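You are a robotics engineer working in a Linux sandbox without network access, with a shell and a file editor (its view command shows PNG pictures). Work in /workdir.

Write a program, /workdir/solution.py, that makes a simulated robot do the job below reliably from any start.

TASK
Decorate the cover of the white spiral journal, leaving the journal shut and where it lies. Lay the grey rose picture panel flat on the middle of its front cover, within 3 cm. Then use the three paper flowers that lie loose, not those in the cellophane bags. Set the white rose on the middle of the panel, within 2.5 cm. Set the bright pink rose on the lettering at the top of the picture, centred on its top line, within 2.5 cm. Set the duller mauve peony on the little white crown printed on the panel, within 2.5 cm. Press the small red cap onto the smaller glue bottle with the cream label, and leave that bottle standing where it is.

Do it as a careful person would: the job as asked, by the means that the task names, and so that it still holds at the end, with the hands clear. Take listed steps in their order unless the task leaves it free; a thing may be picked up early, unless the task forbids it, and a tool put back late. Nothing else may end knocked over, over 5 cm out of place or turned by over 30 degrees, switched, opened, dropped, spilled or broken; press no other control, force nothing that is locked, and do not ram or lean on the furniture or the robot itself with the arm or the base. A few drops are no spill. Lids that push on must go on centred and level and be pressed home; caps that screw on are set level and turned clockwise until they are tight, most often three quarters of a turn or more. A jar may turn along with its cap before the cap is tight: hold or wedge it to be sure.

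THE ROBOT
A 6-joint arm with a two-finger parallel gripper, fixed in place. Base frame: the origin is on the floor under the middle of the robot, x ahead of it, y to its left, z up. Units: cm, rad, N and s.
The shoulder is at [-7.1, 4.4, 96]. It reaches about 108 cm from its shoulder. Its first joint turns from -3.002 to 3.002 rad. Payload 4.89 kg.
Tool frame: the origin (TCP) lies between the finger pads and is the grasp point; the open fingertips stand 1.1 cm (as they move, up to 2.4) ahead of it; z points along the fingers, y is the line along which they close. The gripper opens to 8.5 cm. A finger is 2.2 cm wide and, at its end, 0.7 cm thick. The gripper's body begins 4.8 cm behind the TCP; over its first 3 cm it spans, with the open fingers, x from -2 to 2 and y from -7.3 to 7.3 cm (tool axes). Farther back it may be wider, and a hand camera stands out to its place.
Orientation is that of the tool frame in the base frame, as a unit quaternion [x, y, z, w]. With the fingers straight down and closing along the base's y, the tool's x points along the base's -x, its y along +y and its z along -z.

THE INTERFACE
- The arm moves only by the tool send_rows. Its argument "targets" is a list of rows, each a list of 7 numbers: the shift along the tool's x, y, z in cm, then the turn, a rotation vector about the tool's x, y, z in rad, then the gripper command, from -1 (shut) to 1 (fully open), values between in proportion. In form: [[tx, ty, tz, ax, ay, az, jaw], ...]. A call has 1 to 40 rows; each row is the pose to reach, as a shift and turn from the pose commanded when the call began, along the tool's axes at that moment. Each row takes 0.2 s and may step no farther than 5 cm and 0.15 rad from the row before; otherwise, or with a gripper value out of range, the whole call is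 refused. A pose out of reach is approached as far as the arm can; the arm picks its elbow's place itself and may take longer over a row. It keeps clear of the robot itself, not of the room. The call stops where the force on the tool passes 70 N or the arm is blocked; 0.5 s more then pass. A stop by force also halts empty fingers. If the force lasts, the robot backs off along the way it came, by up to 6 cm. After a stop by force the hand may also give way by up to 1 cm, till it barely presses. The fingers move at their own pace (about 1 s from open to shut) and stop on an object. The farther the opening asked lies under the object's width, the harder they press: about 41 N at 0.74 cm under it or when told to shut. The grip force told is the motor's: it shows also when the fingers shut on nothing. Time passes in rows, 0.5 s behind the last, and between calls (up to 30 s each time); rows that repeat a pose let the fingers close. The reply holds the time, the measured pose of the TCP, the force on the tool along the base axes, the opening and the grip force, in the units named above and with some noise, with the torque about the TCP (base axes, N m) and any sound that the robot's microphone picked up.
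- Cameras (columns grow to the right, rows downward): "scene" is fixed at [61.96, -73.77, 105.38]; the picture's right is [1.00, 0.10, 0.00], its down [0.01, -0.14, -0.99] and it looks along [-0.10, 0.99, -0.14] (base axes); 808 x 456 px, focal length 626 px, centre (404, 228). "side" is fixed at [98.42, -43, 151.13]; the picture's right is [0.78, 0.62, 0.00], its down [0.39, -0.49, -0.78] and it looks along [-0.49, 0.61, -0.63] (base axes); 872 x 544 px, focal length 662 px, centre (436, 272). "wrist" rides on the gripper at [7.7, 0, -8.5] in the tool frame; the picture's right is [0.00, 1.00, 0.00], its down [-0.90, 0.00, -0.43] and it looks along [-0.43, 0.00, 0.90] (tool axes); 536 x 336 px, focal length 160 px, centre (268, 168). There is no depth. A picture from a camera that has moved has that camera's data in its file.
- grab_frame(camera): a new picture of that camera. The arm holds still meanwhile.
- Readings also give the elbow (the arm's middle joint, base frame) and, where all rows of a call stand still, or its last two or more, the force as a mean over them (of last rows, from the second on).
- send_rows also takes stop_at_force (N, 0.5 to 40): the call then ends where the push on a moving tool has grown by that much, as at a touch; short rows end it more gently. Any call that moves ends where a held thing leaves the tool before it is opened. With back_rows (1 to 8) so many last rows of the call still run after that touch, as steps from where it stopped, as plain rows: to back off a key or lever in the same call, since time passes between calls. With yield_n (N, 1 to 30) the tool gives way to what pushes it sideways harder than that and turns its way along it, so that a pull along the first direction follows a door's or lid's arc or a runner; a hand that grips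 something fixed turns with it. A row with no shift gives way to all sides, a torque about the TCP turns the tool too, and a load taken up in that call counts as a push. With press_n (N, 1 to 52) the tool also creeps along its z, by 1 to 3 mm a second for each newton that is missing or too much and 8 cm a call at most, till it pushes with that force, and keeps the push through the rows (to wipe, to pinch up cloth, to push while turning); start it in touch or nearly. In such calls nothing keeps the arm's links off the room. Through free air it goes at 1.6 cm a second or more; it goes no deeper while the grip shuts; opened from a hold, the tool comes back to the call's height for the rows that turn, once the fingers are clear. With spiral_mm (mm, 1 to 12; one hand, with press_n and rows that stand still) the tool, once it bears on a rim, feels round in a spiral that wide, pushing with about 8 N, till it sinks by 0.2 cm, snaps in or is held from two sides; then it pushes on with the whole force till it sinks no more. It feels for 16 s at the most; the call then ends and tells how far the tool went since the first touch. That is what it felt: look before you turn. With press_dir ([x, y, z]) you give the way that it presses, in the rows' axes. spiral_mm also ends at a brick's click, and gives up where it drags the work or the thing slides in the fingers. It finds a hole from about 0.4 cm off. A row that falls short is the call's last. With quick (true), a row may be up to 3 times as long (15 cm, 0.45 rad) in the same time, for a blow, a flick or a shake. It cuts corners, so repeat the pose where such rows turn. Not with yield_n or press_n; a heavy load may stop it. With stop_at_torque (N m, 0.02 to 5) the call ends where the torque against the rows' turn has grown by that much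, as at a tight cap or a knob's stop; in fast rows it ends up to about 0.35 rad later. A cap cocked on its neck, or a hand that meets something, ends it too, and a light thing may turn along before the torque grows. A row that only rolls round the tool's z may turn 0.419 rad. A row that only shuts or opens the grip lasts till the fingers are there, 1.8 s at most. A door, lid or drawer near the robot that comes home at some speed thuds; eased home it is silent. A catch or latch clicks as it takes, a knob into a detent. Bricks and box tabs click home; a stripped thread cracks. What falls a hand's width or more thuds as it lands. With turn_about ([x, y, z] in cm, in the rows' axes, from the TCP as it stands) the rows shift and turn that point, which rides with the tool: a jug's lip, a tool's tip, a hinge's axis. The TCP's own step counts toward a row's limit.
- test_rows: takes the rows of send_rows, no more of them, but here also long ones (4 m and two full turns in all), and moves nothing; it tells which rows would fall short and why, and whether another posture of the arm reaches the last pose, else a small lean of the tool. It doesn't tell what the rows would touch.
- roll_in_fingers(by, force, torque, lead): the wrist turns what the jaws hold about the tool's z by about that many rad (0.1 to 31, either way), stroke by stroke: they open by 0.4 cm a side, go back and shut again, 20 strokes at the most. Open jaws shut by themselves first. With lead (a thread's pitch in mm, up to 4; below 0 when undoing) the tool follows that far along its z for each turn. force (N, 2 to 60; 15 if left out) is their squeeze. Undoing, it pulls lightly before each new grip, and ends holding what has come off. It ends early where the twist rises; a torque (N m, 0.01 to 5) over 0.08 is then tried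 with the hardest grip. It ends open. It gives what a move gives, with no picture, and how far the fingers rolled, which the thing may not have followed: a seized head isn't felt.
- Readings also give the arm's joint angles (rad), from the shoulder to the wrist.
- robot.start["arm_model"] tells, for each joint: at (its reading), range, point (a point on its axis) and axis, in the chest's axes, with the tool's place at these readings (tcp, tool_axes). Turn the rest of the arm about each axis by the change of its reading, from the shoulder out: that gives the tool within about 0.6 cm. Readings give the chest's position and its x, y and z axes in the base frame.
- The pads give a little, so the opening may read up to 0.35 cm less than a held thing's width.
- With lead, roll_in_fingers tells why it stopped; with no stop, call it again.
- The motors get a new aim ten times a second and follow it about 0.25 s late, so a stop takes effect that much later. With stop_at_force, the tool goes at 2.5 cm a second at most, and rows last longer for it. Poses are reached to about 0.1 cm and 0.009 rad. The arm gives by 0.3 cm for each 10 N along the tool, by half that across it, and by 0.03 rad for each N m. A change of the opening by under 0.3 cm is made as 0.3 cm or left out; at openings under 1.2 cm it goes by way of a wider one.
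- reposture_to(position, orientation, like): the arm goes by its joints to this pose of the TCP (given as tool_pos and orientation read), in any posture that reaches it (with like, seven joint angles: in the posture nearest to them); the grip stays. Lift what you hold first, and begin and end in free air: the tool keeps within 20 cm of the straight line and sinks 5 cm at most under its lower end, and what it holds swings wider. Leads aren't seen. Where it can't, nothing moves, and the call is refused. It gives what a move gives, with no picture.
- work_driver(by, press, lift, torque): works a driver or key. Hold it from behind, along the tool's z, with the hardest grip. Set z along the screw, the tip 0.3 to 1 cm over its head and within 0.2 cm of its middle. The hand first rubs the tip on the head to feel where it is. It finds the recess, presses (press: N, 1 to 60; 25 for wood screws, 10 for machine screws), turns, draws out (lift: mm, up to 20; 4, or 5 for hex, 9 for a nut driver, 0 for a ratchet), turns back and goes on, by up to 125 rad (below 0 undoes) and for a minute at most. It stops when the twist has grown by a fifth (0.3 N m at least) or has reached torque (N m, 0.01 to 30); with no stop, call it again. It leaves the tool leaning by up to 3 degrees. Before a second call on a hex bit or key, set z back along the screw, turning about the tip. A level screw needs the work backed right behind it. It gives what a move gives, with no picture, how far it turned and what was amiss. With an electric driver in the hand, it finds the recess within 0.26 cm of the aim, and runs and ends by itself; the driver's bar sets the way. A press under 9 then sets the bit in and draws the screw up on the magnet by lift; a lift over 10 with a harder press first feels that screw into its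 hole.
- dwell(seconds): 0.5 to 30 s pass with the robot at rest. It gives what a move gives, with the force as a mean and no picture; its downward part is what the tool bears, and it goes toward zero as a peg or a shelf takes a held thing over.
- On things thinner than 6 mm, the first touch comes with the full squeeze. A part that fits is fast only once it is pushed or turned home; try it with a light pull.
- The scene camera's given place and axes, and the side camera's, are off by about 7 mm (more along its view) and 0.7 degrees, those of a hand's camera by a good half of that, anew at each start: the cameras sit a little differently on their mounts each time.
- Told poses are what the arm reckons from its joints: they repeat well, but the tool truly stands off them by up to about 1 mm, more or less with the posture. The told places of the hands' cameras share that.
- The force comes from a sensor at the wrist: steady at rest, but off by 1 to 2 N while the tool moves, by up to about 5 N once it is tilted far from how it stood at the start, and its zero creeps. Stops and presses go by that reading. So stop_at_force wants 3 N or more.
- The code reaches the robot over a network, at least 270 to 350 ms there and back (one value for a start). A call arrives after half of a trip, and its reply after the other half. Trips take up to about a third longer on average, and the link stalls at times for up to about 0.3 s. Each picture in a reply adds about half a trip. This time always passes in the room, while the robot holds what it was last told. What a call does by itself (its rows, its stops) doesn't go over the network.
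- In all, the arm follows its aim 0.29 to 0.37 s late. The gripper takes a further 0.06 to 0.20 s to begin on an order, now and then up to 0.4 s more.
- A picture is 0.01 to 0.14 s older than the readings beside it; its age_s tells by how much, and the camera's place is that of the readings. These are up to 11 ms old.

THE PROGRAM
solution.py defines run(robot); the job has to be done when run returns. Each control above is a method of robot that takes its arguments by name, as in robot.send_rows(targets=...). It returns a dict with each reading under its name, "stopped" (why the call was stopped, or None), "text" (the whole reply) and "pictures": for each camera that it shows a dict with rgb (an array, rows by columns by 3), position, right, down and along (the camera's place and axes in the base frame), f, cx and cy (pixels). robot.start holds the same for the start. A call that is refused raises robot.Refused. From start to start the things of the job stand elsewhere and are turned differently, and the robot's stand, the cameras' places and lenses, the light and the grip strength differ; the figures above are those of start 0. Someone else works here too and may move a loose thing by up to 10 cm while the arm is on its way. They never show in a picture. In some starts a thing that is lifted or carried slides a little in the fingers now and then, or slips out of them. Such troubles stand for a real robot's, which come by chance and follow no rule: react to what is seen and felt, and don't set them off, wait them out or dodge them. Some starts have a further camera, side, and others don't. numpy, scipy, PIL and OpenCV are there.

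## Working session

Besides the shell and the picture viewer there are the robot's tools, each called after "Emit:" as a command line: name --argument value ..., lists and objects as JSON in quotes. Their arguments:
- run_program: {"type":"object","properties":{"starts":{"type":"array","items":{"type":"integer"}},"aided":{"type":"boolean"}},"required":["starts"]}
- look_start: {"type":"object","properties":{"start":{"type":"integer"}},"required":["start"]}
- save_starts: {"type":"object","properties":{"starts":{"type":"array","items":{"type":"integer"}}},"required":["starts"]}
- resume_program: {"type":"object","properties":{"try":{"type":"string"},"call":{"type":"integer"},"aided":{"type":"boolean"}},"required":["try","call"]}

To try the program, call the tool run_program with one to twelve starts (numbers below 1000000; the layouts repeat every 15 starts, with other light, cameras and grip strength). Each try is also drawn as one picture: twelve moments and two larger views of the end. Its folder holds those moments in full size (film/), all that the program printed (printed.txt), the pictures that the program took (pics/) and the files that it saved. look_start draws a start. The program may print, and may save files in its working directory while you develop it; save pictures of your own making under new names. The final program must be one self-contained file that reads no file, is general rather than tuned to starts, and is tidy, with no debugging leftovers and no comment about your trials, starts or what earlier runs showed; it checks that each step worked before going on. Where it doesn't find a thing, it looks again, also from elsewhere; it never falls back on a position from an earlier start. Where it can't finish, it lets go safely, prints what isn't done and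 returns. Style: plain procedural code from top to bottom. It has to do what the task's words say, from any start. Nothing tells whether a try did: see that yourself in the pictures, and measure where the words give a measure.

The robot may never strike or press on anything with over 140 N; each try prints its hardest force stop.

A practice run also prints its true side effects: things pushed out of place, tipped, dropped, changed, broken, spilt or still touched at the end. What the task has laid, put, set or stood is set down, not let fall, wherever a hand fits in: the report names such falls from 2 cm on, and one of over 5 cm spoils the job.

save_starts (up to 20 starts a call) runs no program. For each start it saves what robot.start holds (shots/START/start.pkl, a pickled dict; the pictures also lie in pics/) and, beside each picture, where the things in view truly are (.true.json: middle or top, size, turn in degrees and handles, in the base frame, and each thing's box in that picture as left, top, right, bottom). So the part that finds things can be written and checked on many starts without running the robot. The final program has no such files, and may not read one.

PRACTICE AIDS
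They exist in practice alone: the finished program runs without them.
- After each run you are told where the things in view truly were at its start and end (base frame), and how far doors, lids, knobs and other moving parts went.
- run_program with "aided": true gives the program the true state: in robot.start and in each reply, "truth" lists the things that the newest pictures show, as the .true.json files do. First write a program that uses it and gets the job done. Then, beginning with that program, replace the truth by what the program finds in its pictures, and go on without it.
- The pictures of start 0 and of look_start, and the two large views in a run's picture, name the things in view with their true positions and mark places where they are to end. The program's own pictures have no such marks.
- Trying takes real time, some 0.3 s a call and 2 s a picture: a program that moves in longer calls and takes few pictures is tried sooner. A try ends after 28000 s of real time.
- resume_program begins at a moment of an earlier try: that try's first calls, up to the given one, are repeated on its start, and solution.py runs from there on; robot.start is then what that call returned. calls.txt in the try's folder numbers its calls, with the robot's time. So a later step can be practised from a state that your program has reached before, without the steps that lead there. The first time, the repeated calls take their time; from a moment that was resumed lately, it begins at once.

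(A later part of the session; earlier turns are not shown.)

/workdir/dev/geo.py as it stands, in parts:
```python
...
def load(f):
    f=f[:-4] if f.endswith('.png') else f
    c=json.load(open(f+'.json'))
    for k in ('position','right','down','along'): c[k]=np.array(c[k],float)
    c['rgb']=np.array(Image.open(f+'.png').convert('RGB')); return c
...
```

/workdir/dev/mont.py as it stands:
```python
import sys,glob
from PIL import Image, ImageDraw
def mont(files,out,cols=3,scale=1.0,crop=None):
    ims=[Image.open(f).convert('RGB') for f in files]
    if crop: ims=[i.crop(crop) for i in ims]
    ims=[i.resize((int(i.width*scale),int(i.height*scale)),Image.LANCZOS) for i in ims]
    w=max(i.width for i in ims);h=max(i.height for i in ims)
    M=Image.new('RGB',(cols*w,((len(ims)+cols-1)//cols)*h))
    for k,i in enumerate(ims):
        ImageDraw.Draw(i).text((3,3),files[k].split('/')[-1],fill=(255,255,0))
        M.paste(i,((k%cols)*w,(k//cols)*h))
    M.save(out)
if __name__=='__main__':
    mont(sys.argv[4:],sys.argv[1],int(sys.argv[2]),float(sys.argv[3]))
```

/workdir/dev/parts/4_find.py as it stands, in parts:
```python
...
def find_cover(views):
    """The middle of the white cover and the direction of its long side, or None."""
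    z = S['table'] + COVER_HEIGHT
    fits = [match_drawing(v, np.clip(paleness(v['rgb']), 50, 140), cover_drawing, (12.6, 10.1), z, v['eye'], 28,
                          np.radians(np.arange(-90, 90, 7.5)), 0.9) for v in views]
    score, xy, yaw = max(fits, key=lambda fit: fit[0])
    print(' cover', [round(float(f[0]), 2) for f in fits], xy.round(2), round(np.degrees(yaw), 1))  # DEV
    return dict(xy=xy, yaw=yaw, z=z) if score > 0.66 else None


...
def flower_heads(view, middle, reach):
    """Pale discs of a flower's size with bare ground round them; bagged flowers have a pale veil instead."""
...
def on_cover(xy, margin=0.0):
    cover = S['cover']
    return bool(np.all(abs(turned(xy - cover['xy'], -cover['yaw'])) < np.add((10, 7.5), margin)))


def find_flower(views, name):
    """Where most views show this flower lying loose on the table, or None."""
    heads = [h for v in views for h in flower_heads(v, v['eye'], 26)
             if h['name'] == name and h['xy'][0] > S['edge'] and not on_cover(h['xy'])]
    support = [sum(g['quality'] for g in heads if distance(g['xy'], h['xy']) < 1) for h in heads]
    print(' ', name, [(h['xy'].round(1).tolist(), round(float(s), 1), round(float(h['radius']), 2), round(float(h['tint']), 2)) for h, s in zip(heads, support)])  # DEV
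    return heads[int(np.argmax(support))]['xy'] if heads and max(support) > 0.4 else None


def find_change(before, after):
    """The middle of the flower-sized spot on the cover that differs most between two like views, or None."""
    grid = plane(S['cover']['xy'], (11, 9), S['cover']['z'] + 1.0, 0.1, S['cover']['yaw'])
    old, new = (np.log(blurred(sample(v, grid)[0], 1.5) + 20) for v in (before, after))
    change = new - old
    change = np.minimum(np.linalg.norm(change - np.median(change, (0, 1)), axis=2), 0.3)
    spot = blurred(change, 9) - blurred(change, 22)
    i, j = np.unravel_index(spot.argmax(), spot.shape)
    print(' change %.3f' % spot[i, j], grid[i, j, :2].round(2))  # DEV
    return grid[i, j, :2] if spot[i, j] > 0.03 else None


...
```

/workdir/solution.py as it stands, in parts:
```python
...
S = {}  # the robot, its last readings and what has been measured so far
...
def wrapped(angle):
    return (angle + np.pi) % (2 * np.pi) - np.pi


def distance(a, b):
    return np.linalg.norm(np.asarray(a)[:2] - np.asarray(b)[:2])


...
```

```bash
    print('  cap', [(s['p'][:2].round(1).tolist(), round(float(s['length']), 1)) for s in spots][:8])  # DEV
    if not groups:
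        return None
    best = max(groups, key=len)
    return crossing([s['eye'] for s in best], [s['sight'] for s in best])[0]


def bottle_likeness(view, grid):
    """How well a pale outline of the small bottle's width and height stands on each point of the grid."""
    pale = blurred(np.sqrt(paleness(view['rgb']) / 255 + 0.05), 0.8)
    away = (grid - view['eye']) * [1, 1, 0]
    away /= np.linalg.norm(away, axis=2, keepdims=True) + 1e-6
    left = np.cross(UP, away)
    seen = np.ones(grid.shape[:2], bool)

    def at(height, behind=0.0, beside=0.0):
        values, in_sight = sample(view, grid + height * UP + behind * away + beside * left, pale)
        seen[~in_sight] = False
        return values

    steps = [at(h, 0, 1.1 * side) - at(h, 0, 2.4 * side) for h in (3, 4.5, 6) for side in (-1, 1)]
    steps += [at(8.5) - at(8.5, 1.2, 2.1), at(8.5) - at(8.5, 1.2, -2.1), at(8.5) - at(NOZZLE_HEIGHT, 2.4),
              at(1.5) - at(0, -2.6)]
    return (np.mean(steps, 0) + np.min(steps, 0)) / 2 * seen, seen


def find_bottle(views, middle=(60, 15), reach=(45, 60), res=0.4):
    """Where the small bottle stands, to within a centimetre, or None."""
    grid = plane(middle, reach, S['table'], res)
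    likeness, seen = np.sum([bottle_likeness(v, grid) for v in views], 0)
    score = likeness / (seen + 0.7) * (grid[..., 0] > S['edge'])
    i, j = np.unravel_index(score.argmax(), score.shape)
    print('  bottle %.2f' % score[i, j], grid[i, j, :2].round(1), seen[i, j], 'next %.2f' % np.where(np.linalg.norm(grid - grid[i, j], axis=2) > 4, score, 0).max())  # DEV
    return grid[i, j, :2] if score[i, j] > 0.12 else None


def bottle_bearing(view, near):
    """The direction from the camera in which the bottle's outline is its own mirror image."""
    edges = np.sqrt(ndimage.gaussian_gradient_magnitude(np.sqrt(paleness(view['rgb']) + 10), 0.8))
    span = distance(view['eye'], near)

    def symmetry(angle):
        middle = view['eye'][:2] + (span - 0.8) * unit(angle)
        strip = sample(view, plane(middle, (3.0, 2.2), S['table'] + 8.5, 0.08, angle), edges)[0]
        return np.corrcoef(strip.ravel(), strip[:, ::-1].ravel())[0, 1]

    angles = direction(view['eye'], near) + np.arange(-1.0, 1.0, 0.02) / span
    return max(angles, key=symmetry)


E
cat > 5_steps.py <<'E'
# ---------------------------------------------------------------- searching

def survey(shift=(0, 0, 0)):
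    """Pictures of the whole table."""
    views = []
    rise(100)
    for *p, heading, tilt in SURVEY:
        fly(np.add(p, shift, dtype=float), np.radians(heading), np.radians(tilt))
        views.append(look())
    return views


def views_round(xy):
    """Two pictures, turned against each other, of the table round a place."""
    views = []
    for turn in (-0.8, 0.8):
        p = at_height(xy, S['table'] + 25)
        p[:2] -= max(distance(p, ARM_AXIS) - 88, 0) * unit(outward(p))
        travel(p, outward(p) + turn)
        views.append(look())
    return views


def search(what, find, near=None):
    """Look for a thing: in the survey or round its last place, then anew over the whole table."""
    found = find(S['survey'] if near is None else views_round(near))
    for shift in ((0, 0, 0), (4, -6, -3)):
        if found is None:
            found = find(survey(shift))
    if found is None:
        raise Trouble('%s is nowhere to be seen' % what)
    return found


def study_table():
    """Calibrate the camera and find the things that stay where they are."""
    grip(FULL_OPEN)
    S['survey'] = survey()
    S['table'] = rough_table_height(S['survey'])
    S['pairs'] = pair_features(S['survey'])
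    calibrate()
    S['cover'] = search('the white journal', find_cover)
    S['edge'] = search("the table's edge", lambda views: find_table_edge(views, (50, 50)))


def view_cover():
    """A picture of the journal, always from the same place."""
    cover = S['cover']
    p = at_height(cover['xy'] - 4 * unit(outward(cover['xy'])), cover['z'] + 17)
    travel(p, outward(p), 0.35)
    return look()


# ---------------------------------------------------------------- the panel

def slide_panel(panel, goal, goal_yaw):
    """Press two fingertips on the panel and draw it toward a pose; False if it has gone meanwhile."""
    turn = np.clip(wrapped(goal_yaw - panel['yaw']), -1.4, 1.4)
    if abs(turn) > 0.3:
        goal = panel['xy']
    lead = (goal - panel['xy']) / max(distance(goal, panel['xy']), 5)
    spot = panel['xy'] + (0 if abs(turn) > 0.3 else 3) * np.array([max(-lead[0], 0), 0])
    spot[0] = max(spot[0], S['edge'] + 3)
    heading = (outward(spot) if distance(spot, ARM_AXIS) > 88 else 0) - turn / 2
    R = hand_at(at_height(spot, panel['z']), heading)
    touch = at_height(spot - 2.3 * R[:2, 2], panel['z'] + finger_drop(R, 4))
    grip(4)
    travel(touch + 7 * UP, heading)
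    move(touch + 1.2 * UP, R)
    now = find_panel([look()], panel['z'], panel['xy'], 2, 0.4)
    if now is None or distance(now['xy'], panel['xy']) > 1:
        return False
    if not touch_down(2.5):
        raise Trouble('the fingers did not meet the panel')
    print(' touch', S['p'], 'expected', touch.round(2))  # DEV
    if not S['felt'] and not on_cover(spot):
        S['felt'] = True
        calibrate(S['p'][2] - finger_drop(R, 4) - PANEL_THICKNESS)
    stroke(S['p'], press_n=4)
    end = goal + turned(S['p'][:2] - panel['xy'], turn)
    stroke(at_height(end, S['p'][2]), about('z', turn) @ S['R'], 0.6, 0.06, press_n=4, press_dir=(-S['R'][2]).tolist())
    move(S['p'] + 3 * UP)
    return True


def panel_from_above(near):
    """Look at the panel on the table from close by; search if it isn't there."""
    z = S['table'] + PANEL_THICKNESS
    travel(at_height(near + [5, 0], z + 19), 0)
    return find_panel([look()], z, near, 12) or search('the panel', lambda views: find_panel(views, z), near)


def bring_panel_to_edge(panel):
    """Slide the panel until its lower end juts out over the table's edge."""
    for _ in range(9):
        panel = panel_from_above(panel['xy'])
        goal = np.array([S['edge'] + PANEL_HALF_LENGTH - OVERHANG, np.clip(panel['xy'][1], *PINCH_LANE)])
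        miss = abs(goal - panel['xy'])
        if miss[0] < 0.6 and miss[1] < 1.5 and abs(panel['yaw']) < 0.1:
            return panel
        slide_panel(panel, goal, 0)
    raise Trouble("the panel would not come to the table's edge")


def holds_panel():
    return settled()['gripper_width'] > PANEL_THICKNESS / 2


def carry_panel(panel):
    """Pinch the jutting end, carry the panel to the cover and let it slide off the lower finger."""
    cover, R = S['cover'], level_hand(PINCH_HEADING)
    middle = at_height(panel['xy'], S['table'] + 0.15)
    pinch = np.array([S['edge'] - 1.3, middle[1], middle[2]]) - 2.4 * R[:, 2]
    before = pinch - 7 * R[:, 2]
    grip(3)
    change_posture(level=True)
    move(before + 20 * UP, R)
    move(before, R)
    move(pinch, R, step=2, within=0.15)
    grip(0)
    if not holds_panel():
        grip(3)
        move(before, R, step=2)
        return
    slope = np.radians(25)
    tilt = about('z', wrapped(cover['yaw'] - panel['yaw'])) @ about('y', slope)

    def carry_to(xy, z, step):
        move(at_height(xy, z) - tilt @ (middle - pinch), tilt @ R, step, 0.08, 0.3)
        print(' carried', S['p'], S['reply']['gripper_width'], S['reply']['grip_force'])  # DEV
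        return holds_panel()

    move(pinch + UP, R, step=1)
    goal = cover_goal() + 0.7 * unit(cover['yaw'])
    high = cover['z'] + 6
    if not (carry_to(middle, S['table'] + 6, 2) and carry_to([goal[0] - 18, middle[1] - 2], high, 3)
            and carry_to(goal, high, 3) and carry_to(goal, cover['z'] + 0.2 + PANEL_HALF_LENGTH * np.sin(slope), 1)):
        return
    for width in range(1, 8):
        grip(width)
    touch_down(3)
    move(S['p'] + 0.3 * UP)
    move(S['p'] - 6 * at_height(unit(cover['yaw']), 0), step=0.5)


def cover_goal():
    """The middle of the cover's face, a little to the right for the spiral's holes."""
    return S['cover']['xy'] + turned([0, -0.5], S['cover']['yaw'])


def panel_on_cover():
    S['cover_view'] = view_cover()
    return find_panel([S['cover_view']], S['cover']['z'] + PANEL_THICKNESS, S['cover']['xy'], 9)


def lay_panel():
    """Lay the panel on the middle of the cover."""
    panel = panel_on_cover() if S['panel_taken'] else None
    if panel is None:
        z = S['table'] + PANEL_THICKNESS
        panel = bring_panel_to_edge(search('the panel', lambda views: find_panel(views, z), S.get('let_go_at')))
        S['panel_taken'], S['let_go_at'] = True, panel['xy']
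        carry_panel(panel)
        change_posture(level=False)
        panel = panel_on_cover()
    for _ in range(5):
        if panel is None:
            raise Trouble('the panel is not on the cover')
        if distance(panel['xy'], cover_goal()) < 1.5 and abs(wrapped(panel['yaw'] - S['cover']['yaw'])) < 0.2:
            S['panel'] = panel
            return
        slide_panel(panel, cover_goal(), S['cover']['yaw'])
        panel = panel_on_cover()
    raise Trouble('the panel lies off the middle of the cover')


# ---------------------------------------------------------------- the flowers

def head_near(view, xy, within):
    heads = [h for h in flower_heads(view, xy, within + 1) if distance(h['xy'], xy) < within]
    print('   head', [(h['name'], h['xy'].round(2).tolist(), round(float(h['radius']), 2), round(float(h['tint']), 2), round(float(h['quality']), 2)) for h in heads])  # DEV
    return min(heads, key=lambda h: distance(h['xy'], xy), default=None)


def free_heading(view, xy, radius):
    """The heading at which the open fingers come down farthest from the flower's neighbours."""
    grid = plane(xy, 5, S['table'] + 0.7, 0.1)
    pale = blurred(paleness(sample(view, grid)[0]), 1)
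    bare, head = cv2.erode(pale, np.ones((5, 5))), np.median(pale[43:58, 43:58])
    ground = np.percentile(bare, 25)
    clutter = np.clip((cv2.dilate(bare, np.ones((5, 5))) - ground - 15) / max(0.6 * head - ground - 15, 10), 0, 1)
    clutter = blurred(clutter, 2)
    tips = plane([0, radius + 1.2], (1.4, 0.8), 0, 0.2)[..., :2].reshape(-1, 2)

    def cost(turn):
        cells = np.round(turned(np.vstack([tips, -tips]), outward(xy) + turn) / 0.1).astype(int) + 50
        return clutter[cells[:, 0], cells[:, 1]].mean() + 0.02 * abs(turn)

    return outward(xy) + min(np.radians(np.arange(-90, 91, 3)), key=cost)


def squeeze_gently(radius):
    """Close in small steps until the petals just push back."""
    for width in np.arange(2 * radius - 0.15, 1.1 * radius, -0.32):
        grip(width)
        reply = settled()
        print('   squeeze %.2f' % width, reply['gripper_width'], reply['grip_force'])  # DEV
        if reply['grip_force'] > 0.7:
            return True
    return False


def holds_flower():
    return settled()['grip_force'] > 0.25


def pick_flower(name, xy):
    """Take the flower from the table. Gives its foot and upright in the tool's axes, or None."""
    radius, heading = FLOWERS[name]['radius'], outward(xy)
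    floor = S['table'] + MAT_HEIGHT
    grip(2 * radius + 1.5)
    travel(at_height(xy + 3 * unit(heading), floor + 13), heading)
    view = look()
    head = head_near(view, xy, 1.5)
    if head is None or head['name'] != name:
        return None
    xy = head['xy']
    heading = free_heading(view, xy, radius)
    R = hand_at(at_height(xy, floor + 7), heading)
    p = at_height(xy - 1.8 * R[:2, 2], floor + 0.2 + finger_drop(R, 1.6 * radius))
    move(p + 8 * UP, R)
    for height in (2.2, 0):
        move(p + height * UP, R, step=2, within=0.15)
        if head_near(between_fingers(look()), xy, 0.8) is None:
            return None
    print(' grasp', name, S['p'], round(np.degrees(heading)), S['reply']['contact_force'])  # DEV
    if not squeeze_gently(radius):
        grip(2 * radius + 1.5)
        return None
    return S['R'].T @ (at_height(xy, floor) - S['p']), S['R'][2]


def set_flower(name, goal, foot, upright):
    """Carry the flower low over the table and open the fingers just above the panel."""
    radius, top = FLOWERS[name]['radius'], S['panel']['z']
    R = hand_at(at_height(goal, top + 5), outward(goal))
    lean = np.linalg.norm((R @ upright)[:2])
    p = at_height(goal, top + 0.35 + radius * lean) - R @ foot
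    p[2] = max(p[2], top + 0.3 + finger_drop(R, S['width']))
    for target, turn, step in ((at_height(S['p'], top + 5.2), S['R'], 2), (p + 2.4 * UP, R, 3), (p, R, 1)):
        move(target, turn, step, within=0.2)
        print('   carried', S['p'], S['reply']['gripper_width'], S['reply']['grip_force'])  # DEV
        if not holds_flower():
            return
    grip(2 * radius + 0.8)
    move(S['p'] + 3 * UP, step=1.5)


def place_flower(name):
    """Set one flower on its place on the panel."""
    panel = S['panel']
    goal = panel['xy'] + turned(FLOWERS[name]['place'], panel['yaw'])
    xy = S['last_seen'][name] = search('the ' + name, lambda views: find_flower(views, name), S['last_seen'].get(name))
    hold = pick_flower(name, xy)
    if hold is None:
        raise Trouble('the %s was not where it had been seen' % name)
    set_flower(name, goal, *hold)
    view = view_cover()
    spot = find_change(S['cover_view'], view)
    if spot is None or distance(spot, goal) > 1.6:
        raise Trouble('the %s did not arrive on its place' % name)
    S['cover_view'] = view


# ---------------------------------------------------------------- the cap

def pick_cap(xy, bottle):
    """Take the standing cap by its top. Tells whether the fingers hold it."""
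    z = S['table'] + 1.2
    heading = direction(xy, bottle) if distance(xy, bottle) < 16 else outward(xy)
    heading = outward(xy) + np.clip(wrapped(heading - outward(xy)), -2.5, 2.5)
    grip(4)
    views = []
    for turn in (np.copysign(1.4, wrapped(outward(xy) - heading)), 0):
        travel(at_height(xy, S['table'] + 15.5), heading + turn)
        views.append(look())
    cap = find_cap(views, z)
    print(' cap at', cap)  # DEV
    if cap is None or distance(cap, xy) > 2:
        return False
    for height in (3.5, 0):
        move(at_height(cap, S['table'] + CAP_HEIGHT + height), hand(heading), step=2, within=0.08)
        spots = red_spots(between_fingers(look()), z)
        print('   spots', [s['p'].round(2) for s in spots])  # DEV
        if not any(distance(s['p'], cap) < 0.7 for s in spots):
            return False
    grip(1.7)
    grip(0)
    print(' grasp cap', S['p'], S['reply']['gripper_width'], S['reply']['grip_force'])  # DEV
    return holds_cap()


def holds_cap():
    return settled()['gripper_width'] > 0.4


def measure_bottle(xy):
    """The bottle's axis from three pictures taken round it, or None if it isn't there."""
    views = []
    for turn in (-1.3, 1.3, 0):
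        fly(at_height(xy, S['table'] + NOZZLE_HEIGHT + 7.5), outward(xy) + turn, step=3)
        views.append(look())
    near = find_bottle(views, xy, 2.5, 0.1)
    if near is None:
        return None
    axis, miss = crossing([v['eye'][:2] for v in views], [unit(bottle_bearing(v, near)) for v in views])
    print(' bottle axis', axis.round(2), round(miss, 3))  # DEV
    return axis if miss < 0.2 else None


def push_cap_on(axis):
    """Lower the cap over the nozzle and press it home."""
    move(at_height(axis, S['table'] + NOZZLE_HEIGHT + CAP_HEIGHT + 0.8), hand(outward(axis)), step=2, within=0.06)
    now = find_bottle([between_fingers(look())], axis, 2.5, 0.1)
    touch_down(4.5, 4)
    print(' cap touch', S['p'], S['reply']['contact_force'], 'snap' in S['reply']['text'])  # DEV
    for force in (10, 18):
        reply = stroke(S['p'], press_n=force)
        print(' cap press', S['p'], reply['contact_force'], reply['gripper_width'], 'snap' in reply['text'])  # DEV
    grip(4)
    move(S['p'] + 7 * UP, step=2)


def cap_bottle():
    """Press the red cap onto the small bottle."""
    bottle = search('the small glue bottle', find_bottle, S['last_seen'].get('bottle'))
    S['last_seen']['bottle'] = bottle
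    cap = search('the red cap', lambda views: find_cap(views, S['table'] + 1.2), S['last_seen'].get('cap'))
    S['last_seen']['cap'] = cap[:2]
    if not pick_cap(cap[:2], bottle):
        raise Trouble('the cap was not where it had been seen')
    rise(S['table'] + NOZZLE_HEIGHT + 7.5, step=3)
    axis = measure_bottle(bottle)
    if axis is None:
        raise Trouble('the bottle was not where it had been seen')
    push_cap_on(axis)


# ---------------------------------------------------------------- the job

def attempt(step, *arguments):
    """Try a step a few times; tell whether it worked."""
    for _ in range(4):
        try:
            step(*arguments)
            return True
        except (Trouble, S['robot'].Refused) as trouble:
            print(trouble)
    return False


def run(robot):
    S.clear()
    S.update(robot=robot, width=FULL_OPEN, level=False, mount=np.zeros(6), felt=False, panel_taken=False,
             last_seen={})
    note(robot.start)
    done = {}
    if attempt(study_table):
        done['panel'] = attempt(lay_panel)
        for name in FLOWERS:
            done[name] = done['panel'] and attempt(place_flower, name)
        done['cap'] = attempt(cap_bottle)
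        rise(S['table'] + 25)
    missing = [name for name in ('panel', *FLOWERS, 'cap') if not done.get(name)]
    print('Not done: ' + ', '.join(missing) if missing else 'All done.')
E
cd /workdir && cat dev/parts/[1-5]_*.py > solution.py && python3 -c "import solution" && cd dev && cat > t4.py <<'E'
import sys; sys.path.insert(0,'/workdir')
from tv import *
import solution as s
for k in (2,7,8,14):
    V,T=D[k]; vs=list(V.values()); t=time.time()
    for v in vs: v['told_eye']=v['eye']; v['told_axes']=v['axes']; v['free'][181:]=0
    s.S.update(mount=np.zeros(6),survey=vs)
    s.S['table']=s.rough_table_height(vs); print(k,s.S['table'],time.time()-t)
    s.S['pairs']=s.pair_features(vs); s.calibrate(75.); print(time.time()-t)
    s.S['cover']=s.find_cover(vs); s.S['edge']=s.find_table_edge(vs,(50,50)); s.find_panel(vs,75.1); print(time.time()-t)
    for n in s.FLOWERS: s.find_flower(vs,n)
    s.find_bottle(vs); print(s.find_cap(vs,76.2)); print(time.time()-t)
E
python3 t4.py
```

```text
2 75.0 0.4929933547973633
cal 890 [0.   0.07 0.01] [ 0.15 -0.01 -0.02] 75.0 0.039
2.1859331130981445
 cover [0.47, 0.57, 0.44, 0.36, 0.47, 0.57, 0.53, 0.73, 0.97] [91.13 22.08] -0.1
 edge 23.10 0.48 [0.08 0.06]
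 panel 0.91 [27.99 51.26] -0.0
12.656405210494995
  white rose [([30.7, -16.7], 0.7, 1.94, 1.0), ([77.7, 37.5], 2.1, 1.67, 1.02), ([77.8, 37.5], 2.1, 1.61, 1.02), ([77.9, 37.4], 2.1, 1.68, 1.02)]
  pink rose [([78.5, 40.6], 2.1, 1.64, 1.23), ([78.5, 40.7], 2.1, 1.59, 1.28), ([78.6, 40.5], 2.1, 1.7, 1.25)]
  mauve peony [([54.0, 42.4], 1.6, 1.44, 1.14), ([54.0, 42.3], 1.6, 1.44, 1.16)]
  bottle 0.39 [ 30.8 -15. ] 1.0 next 0.11
  cap [([43.7, -4.9], 1.6), ([43.9, -4.6], 2.8)]
[43.91568475 -4.94023876 75.82804092]
14.408761978149414
7 75.0 0.4436991214752197
cal 1039 [-0.01 -0.04  0.01] [-0.07  0.02 -0.01] 75.0 0.043
2.42309832572937
 cover [0.5, 0.51, 0.58, 0.51, 0.46, 0.59, 0.57, 0.73, 0.82] [93.2  22.55] -90.3
 edge 28.10 0.65 [0.09 0.06]
 panel 0.92 [40.05 54.76] 0.2
13.21089768409729
  white rose [([82.5, 37.4], 1.9, 1.67, 1.0), ([82.8, 37.5], 1.9, 1.74, 1.01), ([82.8, 37.4], 1.9, 1.67, 1.0)]
  pink rose [([83.4, 40.6], 1.9, 1.63, 1.21), ([83.6, 40.7], 1.9, 1.6, 1.19), ([83.6, 40.5], 1.9, 1.69, 1.2)]
  mauve peony [([92.1, 39.2], 1.7, 1.57, 1.11), ([92.3, 39.3], 1.7, 1.52, 1.09)]
  bottle 0.30 [31.2 13. ] 2.0 next 0.13
  cap [([48.7, -4.8], 1.6), ([48.9, -4.7], 2.8)]
[48.87036613 -4.87990656 75.9910913 ]
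14.983420133590698
8 75.0 0.4395172595977783
cal 778 [ 0.01  0.04 -0.03] [ 0.07 -0.01  0.  ] 75.0 0.037
1.7773032188415527
 cover [0.47, 0.51, 0.41, 0.47, 0.47, 0.54, 0.57, 0.52, 0.86] [93.35 18.6 ] -90.4
 edge 28.30 0.52 [0.19 0.06]
 panel 0.94 [38.49 49.39] -0.2
12.141310214996338
  white rose [([43.3, 10.4], 0.5, 2.0, 0.99), ([44.3, 11.2], 0.4, 1.81, 0.99), ([43.1, 6.7], 0.5, 2.0, 0.99), ([82.7, 32.4], 1.7, 1.68, 1.03), ([82.8, 32.5], 1.7, 1.66, 1.02), ([83.0, 32.4], 1.7, 1.73, 1.03)]
  pink rose [([83.6, 35.5], 1.5, 1.59, 1.2), ([83.8, 35.6], 1.5, 1.63, 1.2), ([83.7, 35.5], 1.5, 1.74, 1.24)]
  mauve peony [([67.1, 36.9], 1.9, 1.56, 1.13), ([67.0, 36.9], 1.9, 1.51, 1.12), ([66.9, 36.9], 1.9, 1.48, 1.12)]
  bottle 0.30 [42.  9.] 2.0 next 0.19
  cap [([48.9, -10.0], 2.0), ([48.9, -9.6], 2.7)]
[ 49.07670088 -10.09484629  75.71907805]
13.827197551727295
14 75.0 0.4198117256164551
cal 849 [-0.02  0.01 -0.03] [0.02 0.05 0.  ] 75.0 0.036
2.0169684886932373
 cover [0.42, 0.52, 0.54, 0.48, 0.42, 0.48, 0.0, 0.55, 0.55] [89.27 26.55] -65.2
 edge 28.10 0.55 [0.19 0.05]
 panel 0.94 [38.87 59.87] -0.1
11.911049842834473Traceback (most recent call last):
  File "/workdir/dev/t4.py", line 11, in <module>
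    for n in s.FLOWERS: s.find_flower(vs,n)
                        ~~~~~~~~~~~~~^^^^^^
  File "/workdir/solution.py", line 478, in find_flower
    if h['name'] == name and h['xy'][0] > S['edge'] and not on_cover(h['xy'])]
                                                            ~~~~~~~~^^^^^^^^^
  File "/workdir/solution.py", line 472, in on_cover
    return bool(np.all(abs(turned(xy - cover['xy'], -cover['yaw'])) < np.add((10, 7.5), margin)))
                                       ~~~~~^^^^^^
TypeError: 'NoneType' object is not subscriptable
```

```bash
cd /workdir/dev/parts && python3 - <<'E'
import re
def sub(f,a,b):
    s=open(f).read(); assert s.count(a)==1,(f,a,s.count(a)); open(f,'w').write(s.replace(a,b))
sub('4_find.py',"np.radians(np.arange(-90, 90, 7.5)), 0.9)","np.radians(np.arange(-90, 90, 7.5)), 0.99)")
sub('4_find.py',"return dict(xy=xy, yaw=yaw, z=z) if score > 0.66 else None","return dict(xy=xy, yaw=wrapped(2 * yaw) / 2, z=z) if score > 0.7 else None")
s=open('4_find.py').read()
a=s.index("    heads = [h for v in views for h in flower_heads"); b=s.index("def find_change")
s=s[:a]+'''    sightings = [[h for h in flower_heads(v, v['eye'], 26)
                  if h['name'] == name and h['xy'][0] > S['edge'] and not on_cover(h['xy'])] for v in views]
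    best, most = None, 0.0
    for head in sum(sightings, []):
        support = [max([h['quality'] for h in heads if distance(h['xy'], head['xy']) < 1], default=0)
                   for heads in sightings]
        if np.count_nonzero(support) > 1 and sum(support) > most:
            best, most = head['xy'], sum(support)
    print(' ', name, best, round(most, 2), [[h['xy'].round().tolist() for h in heads] for heads in sightings])  # DEV
    return best


'''+s[b:]
open('4_find.py','w').write(s)
E
cd /workdir && cat > dev/build.sh <<'E'
#!/bin/sh
cd /workdir && cat dev/parts/[1-9]_*.py > solution.py && python3 -c "import solution"
E
cat > dev/ed.py <<'E'
def sub(f,a,b):
    f='/workdir/dev/parts/'+f; s=open(f).read(); assert s.count(a)==1,(f,a,s.count(a)); open(f,'w').write(s.replace(a,b))
def between(f,start,end,new):
    f='/workdir/dev/parts/'+f; s=open(f).read(); assert s.count(start)==1,(start,s.count(start)); a=s.index(start); b=s.index(end,a+1) if end else len(s); open(f,'w').write(s[:a]+new+s[b:])
E
chmod +x dev/build.sh && dev/build.sh
```

```text
(no output)
```

Emit:
run_program --starts '[16]'

```text
start 16: the program ran to its end; ended at 699 s after 386 calls; force stops 0; side effects: none; picture: runs/016_start16/film.png
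truly, at the start (base frame, cm): rose picture panel middle [48.9, 52.2, 75.1], turned -90.0 degrees; front of the white journal top [96.0, 21.2, 77.0], turned -90.0 degrees; full-blown white paper rose middle [82.9, 37.5, 76.0], turned -90.0 degrees; full-blown pink paper rose middle [83.7, 40.8, 76.0], turned -90.0 degrees; back of the picture panel, along its top edge top [54.3, 52.2, 75.0], turned 90.0 degrees; paper peony middle [70.7, 38.3, 76.0], turned -90.0 degrees; lower right corner of the picture panel top [45.3, 49.4, 75.1], turned -90.0 degrees; paper glue bottle middle [41.4, 13.4, 80.6], turned -144.0 degrees
truly, at the end (base frame, cm): rose picture panel middle [95.7, 21.4, 77.1], turned -90.0 degrees; front of the white journal top [96.0, 21.2, 77.0], turned -90.0 degrees; full-blown white paper rose middle [96.2, 21.4, 78.0], turned -148.0 degrees; full-blown pink paper rose middle [101.1, 21.3, 78.0], turned -162.0 degrees; back of the picture panel, along its top edge top [101.1, 21.5, 77.0], turned 90.0 degrees; paper peony middle [92.4, 16.9, 78.0], turned -88.0 degrees; lower right corner of the picture panel top [92.1, 18.6, 77.2], turned -90.0 degrees; paper glue bottle middle [41.4, 13.5, 80.6], turned -144.0 degrees; red nozzle cap middle [41.4, 13.5, 85.7], turned -71.0 degrees; card sheet middle [70.9, 21.1, 75.2], its own corners [[56.6, 31.8, 75.2], [57.2, 9.8, 75.2], [85.2, 10.5, 75.2], [84.6, 32.5, 75.2]], 100% lying open; ivory paper rosebud middle [70.6, -2.6, 75.7], turned -12.0 degrees; small pale pink paper rose middle [72.8, -2.2, 75.9], turned -120.0 degrees; small pale pink paper rose middle [71.6, -5.1, 75.9], turned 89.0 degrees; small pale pink paper rose middle [74.6, -1.2, 76.4], turned 119.0 degrees; pale pink paper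 rosebud middle [73.9, -4.2, 75.8], turned 155.0 degrees; small ivory paper rose middle [76.3, -0.4, 75.8], turned 30.0 degrees
truly, parts that move: white journal cover turns from 0 (shut) to 180 (open) degrees: -0 at the start, -0 to -0 on the way, -0 at the end; first chipboard page of the white journal turns from 0 (shut) to 180 (open) degrees: -0 at the start, -0 to -0 on the way, -0 at the end; second chipboard page of the white journal turns from 0 (shut) to 180 (open) degrees: -0 at the start, -0 to -0 on the way, -0 at the end; third chipboard page of the white journal turns from 0 (shut) to 180 (open) degrees: -0 at the start, -0 to -0 on the way, -0 at the end; fourth chipboard page of the white journal turns from 0 (shut) to 180 (open) degrees: -0 at the start, -0 to -0 on the way, -0 at the end; fifth chipboard page of the white journal turns from 0 (shut) to 180 (open) degrees: -0 at the start, -0 to -0 on the way, -0 at the end; brown journal cover turns from 0 (shut) to 180 (open) degrees: -0 at the start, -0 to -0 on the way, -0 at the end; second chipboard page of the brown journal turns from 0 (shut) to 180 (open) degrees: -0 at the start, -0 to -0 on the way, -0 at the end
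ose None 0.0 [[[42.0, 16.0]], [], [], [], [], [], [], [[92.0, 1.0]]]
the white rose is nowhere to be seen
  pink rose [83.60571191 40.92043953] 1.53 [[], [], [], [], [], [[84.0, 41.0]], [[84.0, 41.0]], [[84.0, 41.0]]]
   head [('pink rose', [83.44, 40.58], 1.64, 1.19, 0.7)]
   head [('pink rose', [83.51, 40.2], 1.6, 1.23, 0.75)]
   head [('pink rose', [83.54, 40.04], 1.55, 1.28, 0.73)]
 grasp pink rose [83.42 40.57 77.91] 85 [0.7, 0.3, 0.0]
   squeeze 3.21 3.2 0.2
   squeeze 2.89 2.97 0.6
   squeeze 2.57 2.65 2.5
   carried [83.46 40.56 82.5 ] 2.65 2.4
   carried [99.78 21.34 83.02] 2.65 2.3
   carried [99.89 21.35 80.65] 2.65 3.0
 change 0.124 [100.49  21.33]
  mauve peony [70.67616527 40.2349029 ] 3.02 [[], [], [[71.0, 40.0]], [], [[71.0, 40.0]], [[71.0, 40.0]], [[71.0, 40.0]], []]
   head [('mauve peony', [70.64, 40.05], 1.47, 1.12, 0.52)]
   head []
the mauve peony was not where it had been seen
  mauve peony [64.129085   42.68321872] 1.65 [[[64.0, 43.0]], [[64.0, 43.0]]]
   head [('mauve peony', [64.15, 42.53], 1.46, 1.1, 0.76)]
   head [('mauve peony', [64.2, 42.66], 1.53, 1.12, 0.57)]
   head [('mauve peony', [64.25, 42.62], 1.65, 1.13, 0.72)]
 grasp mauve peony [64.2  42.49 77.83] -18 [1.0, 1.1, 0.4]
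   squeeze 2.85 2.92 0.0
   squeeze 2.53 2.53 0.9
   carried [64.16 42.47 82.52] 2.53 0.8
   carried [92.46 18.86 82.54] 2.53 0.6
   carried [92.44 18.91 80.25] 2.53 0.4
 change 0.100 [107.19  31.06]
the mauve peony did not arrive on its place
  mauve peony None 0.0 [[], []]
  mauve peony None 0.0 [[], [], [], [], [], [], [], []]
  mauve peony None 0.0 [[], [], [], [], [], [], [], []]
the mauve peony is nowhere to be seen
  mauve peony None 0.0 [[], []]
  mauve peony None 0.0 [[], [], [], [], [], [], [], []]
  mauve peony None 0.0 [[], [], [], [], [], [], [], []]
the mauve peony is nowhere to be seen
  bottle 0.42 [41.6 13.4] 4.0 next 0.15
  cap [([48.8, -4.9], 1.6), ([49.1, -4.8], 1.9), ([49.1, -4.7], 2.2), ([48.9, -4.6], 2.9)]
  cap [([48.9, -5.2], 1.7), ([48.7, -4.9], 1.7)]
 cap at [49.02420025 -4.93640047 75.30442629]
   spots [array([48.7 , -4.95, 76.23])]
   spots [array([48.63, -4.9 , 76.23])]
 grasp cap [49.09 -4.91 77.73] 1.08 33.7
  bottle 0.31 [41.7 12.8] 1.0 next 0.00
 bottle axis [41.43 13.46] 0.02
  bottle 0.17 [41.4 13.1] 1.0 next 0.00
 cap touch [41.44 13.46 87.  ] [0.8, 0.7, -0.4] True
 cap press [41.48 13.48 86.97] [0.0, 1.7, 6.7] 1.08 False
 cap press [41.48 13.51 86.97] [-1.7, 1.4, 16.1] 1.08 False
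Not done: white rose, mauve peony
```

```bash
cd /workdir && head -48 runs/016_start16/printed.txt | cut -c1-170; ls runs/016_start16/pics | grep png | wc -l; cat > dev/pics.py <<'E'
import glob,json,sys,numpy as np
def listing(run):
    out=[]
    for f in sorted(glob.glob(f'/workdir/runs/{run}/pics/*_wrist.png')):
        c=json.load(open(f[:-4]+'.json')); out.append((f,np.array(c['position']),np.array(c['along'])))
    return out
if __name__=='__main__':
    print(' | '.join('%s %.0f,%.0f,%.0f'%(f.split('/')[-1][:-10],*p) for f,p,a in listing(sys.argv[1])))
E
python3 dev/pics.py 016_start16 | cut -c1-1500
```

```text
cal 715 [ 0.07  0.29 -0.67] [-0.18  0.34  0.08] 75.24 0.068
 cover [0.33, 0.47, 0.56, 0.43, 0.61, 0.54, 0.67, 0.84] [96.09 22.17] -0.6
 edge 28.20 0.54 [0.11 0.06]
 panel 0.93 [48.88 52.23] -0.0
 panel 0.93 [48.93 52.24] -0.2
 panel 0.89 [48.94 52.22] 0.4
 touch [51.92 52.26 77.39] expected [51.93 52.24 77.61]
cal 715 [ 0.08  0.16 -0.52] [-0.23  0.36  0.03] 75.03 0.073
 panel 0.39 [44.24 51.31] -87.7
 panel 0.93 [32.26 52.17] -0.3
 panel 0.90 [32.14 52.24] -0.4
 touch [33.19 52.23 77.4 ] expected [33.2  52.17 77.39]
 panel 0.93 [30.85 52.26] -0.4
 carried [25.46 50.94 83.55] 0.12 26.9
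 carried [73.45 48.79 85.75] 0.12 26.8
 carried [91.39 20.26 85.74] 0.12 26.8
 carried [91.4  20.27 82.92] 0.12 26.7
 panel 0.83 [95.66 21.48] 0.4
  white rose [82.71000449 37.68075147] 1.62 [[[43.0, 15.0]], [[41.0, 14.0]], [], [], [], [[83.0, 38.0]], [[83.0, 38.0]], [[83.0, 37.0]]]
   head [('white rose', [82.68, 37.51], 1.66, 1.02, 0.55)]
   head [('white rose', [82.66, 37.09], 1.57, 1.03, 0.83)]
   head [('white rose', [82.64, 36.87], 1.5, 1.03, 0.88)]
 grasp white rose [82.67 37.46 77.77] 80 [0.2, 0.1, 0.3]
   squeeze 3.25 3.31 0.0
   squeeze 2.93 2.97 0.7
   squeeze 2.61 2.71 1.6
   carried [82.65 37.47 82.47] 2.71 1.3
   carried [95.72 21.36 82.8 ] 2.71 1.7
   carried [95.7  21.44 80.42] 2.71 1.8
 change 0.114 [88.78 21.25]
the white rose did not arrive on its place
  white rose None 0.0 [[], []]
  white rose None 0.0 [[[43.0, 15.0]], [[41.0, 14.0]], [], [], [], [], [], []]
  white rose None 0.0 [[[42.0, 16.0]], [], [], [], [], [], [], [[92.0, 1.0]]]
the white rose is nowhere to be seen
  white rose None 0.0 [[], []]
  white rose None 0.0 [[[43.0, 15.0]], [[41.0, 14.0]], [], [], [], [], [], [[100.0, 5.0]]]
  white rose None 0.0 [[[42.0, 16.0]], [], [], [], [], [], [], [[92.0, 1.0]]]
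the white rose is nowhere to be seen
  white rose None 0.0 [[], []]
  white rose None 0.0 [[[43.0, 15.0]], [[41.0, 14.0]], [], [], [], [], [], [[100.0, 5.0]]]
  white rose None 0.0 [[[42.0, 16.0]], [], [], [], [], [], [], [[92.0, 1.0]]]
the white rose is nowhere to be seen
  pink rose [83.60571191 40.92043953] 1.53 [[], [], [], [], [], [[84.0, 41.0]], [[84.0, 41.0]], [[84.0, 41.0]]]
   head [('pink rose', [83.44, 40.58], 1.64, 1.19, 0.7)]
   head [('pink rose', [83.51, 40.2], 1.6, 1.23, 0.75)]
   head [('pink rose', [83.54, 40.04], 1.55, 1.28, 0.73)]
 grasp pink rose [83.42 40.57 77.91] 85 [0.7, 0.3, 0.0]
133
000 14,38,110 | 003 30,0,119 | 006 50,12,116 | 008 47,13,114 | 011 35,48,117 | 013 55,35,111 | 017 68,44,109 | 020 72,36,105 | 022 74,18,105 | 025 46,52,103 | 030 44,52,87 | 038 46,52,103 | 041 41,52,109 | 044 50,45,109 | 050 26,52,87 | 059 30,52,103 | 099 82,19,100 | 104 78,36,97 | 107 81,30,88 | 109 81,30,86 | 127 82,19,100 | 130 76,40,109 | 132 80,31,109 | 134 30,0,118 | 137 49,12,117 | 139 47,13,114 | 141 35,48,117 | 143 55,35,112 | 147 68,44,109 | 149 72,36,105 | 152 74,18,106 | 154 34,-6,115 | 156 53,6,114 | 158 51,7,111 | 161 39,42,114 | 163 59,29,108 | 167 72,38,106 | 169 76,30,102 | 171 78,12,102 | 173 76,41,108 | 175 80,30,109 | 178 30,0,119 | 180 49,12,117 | 182 47,13,114 | 184 35,48,117 | 187 55,35,111 | 190 68,44,109 | 192 72,36,105 | 194 74,18,105 | 197 34,-6,115 | 199 53,6,114 | 201 50,7,111 | 203 39,42,114 | 205 59,29,108 | 209 72,38,106 | 211 76,30,102 | 213 78,12,103 | 215 75,40,109 | 217 80,30,109 | 220 30,0,119 | 222 49,12,116 | 224 47,13,114 | 226 35,48,117 | 228 55,35,111 | 232 68,44,109 | 234 72,36,105 | 236 74,18,105 | 238 34,-6,115 | 240 53,6,113 | 242 51,7,111 | 245 39,42,114 | 247 59,29,109 | 250 72,38,105 | 252 76,30,102 | 255 78,12,102 |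 259 79,39,96 | 262 83,33,89 | 264 83,33,86 | 282 82,19,100 | 287 67,38,97 | 290 74,33,89 | 293 63,42,109 | 295 69,33,109 | 299 60,40,97 | 303 57,45,89 | 305 57,45,86 | 319 82,19,100 | 322 57,44,108 | 324 63,35,108 | 326 30,0,119 | 328 49,12,117 | 330 47,13,114 | 332 35,48,117 | 334 55,35,112 | 338 68,44,109 | 340 
```

View /workdir/runs/016_start16/film.png

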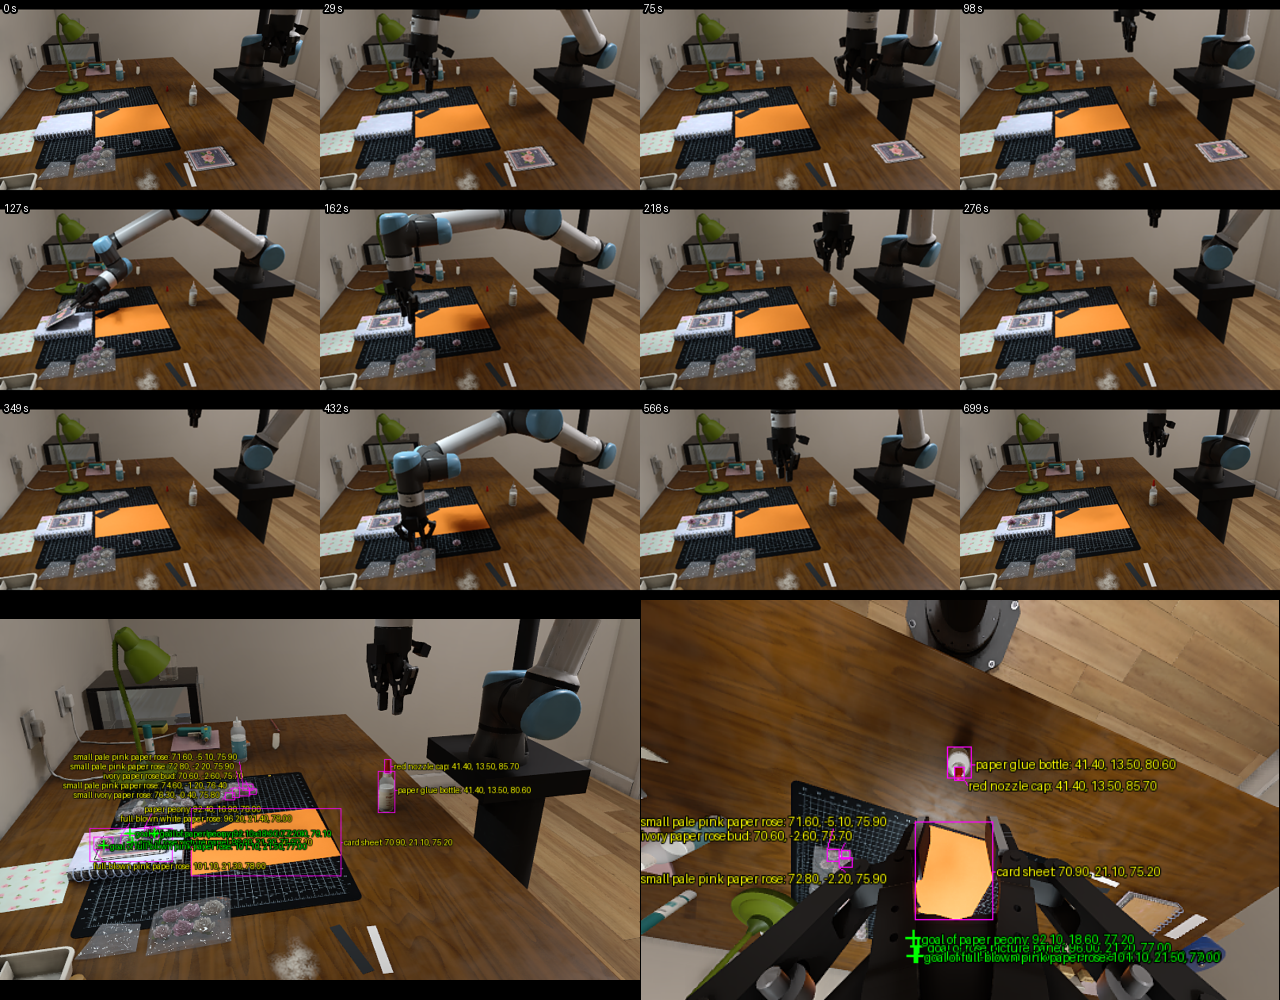

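```bash
cd /workdir && python3 dev/mont.py view/a.png 2 1.4 runs/016_start16/pics/{099,127,282,319}_wrist.png
```

```text
(no output)
```

View /workdir/view/a.png

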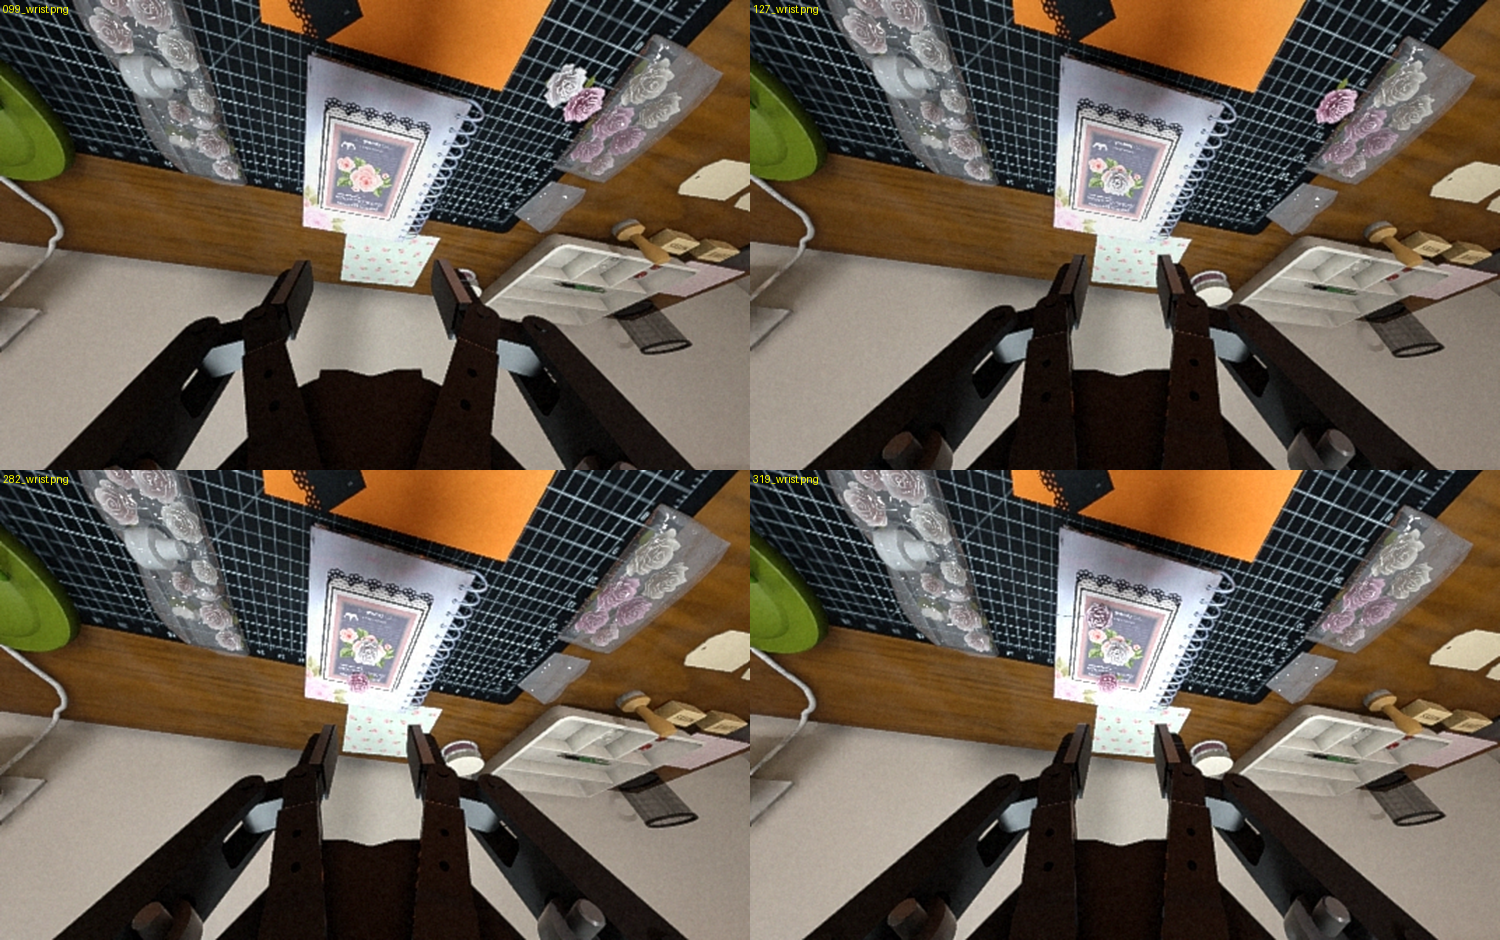

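```bash
cd /workdir && ls runs/016_start16; python3 dev/pics.py 016_start16 | cut -c1500-; python3 dev/mont.py view/a.png 3 1.0 $(ls runs/016_start16/pics/*_wrist.png | tail -8) runs/016_start16/pics/109_wrist.png
```

```text
calls.txt
film
film.png
pics
printed.txt
solution.py
 72,36,105 | 342 74,18,105 | 344 34,-6,116 | 346 53,6,113 | 348 51,7,111 | 350 39,42,114 | 352 59,29,108 | 356 72,38,106 | 358 76,30,102 | 360 78,12,102 | 362 57,44,108 | 364 63,35,109 | 366 30,-0,119 | 368 50,12,116 | 370 46,13,114 | 373 35,48,117 | 375 55,35,112 | 378 68,44,109 | 380 72,36,105 | 382 74,18,105 | 384 34,-6,115 | 386 53,6,114 | 388 51,7,111 | 391 39,42,114 | 393 59,29,109 | 396 72,38,106 | 398 76,30,102 | 400 78,12,102 | 404 47,-12,99 | 406 42,-4,99 | 408 41,-4,90 | 411 41,-4,86 | 418 37,20,102 | 421 42,6,102 | 423 34,11,102 | 425 34,11,98
```

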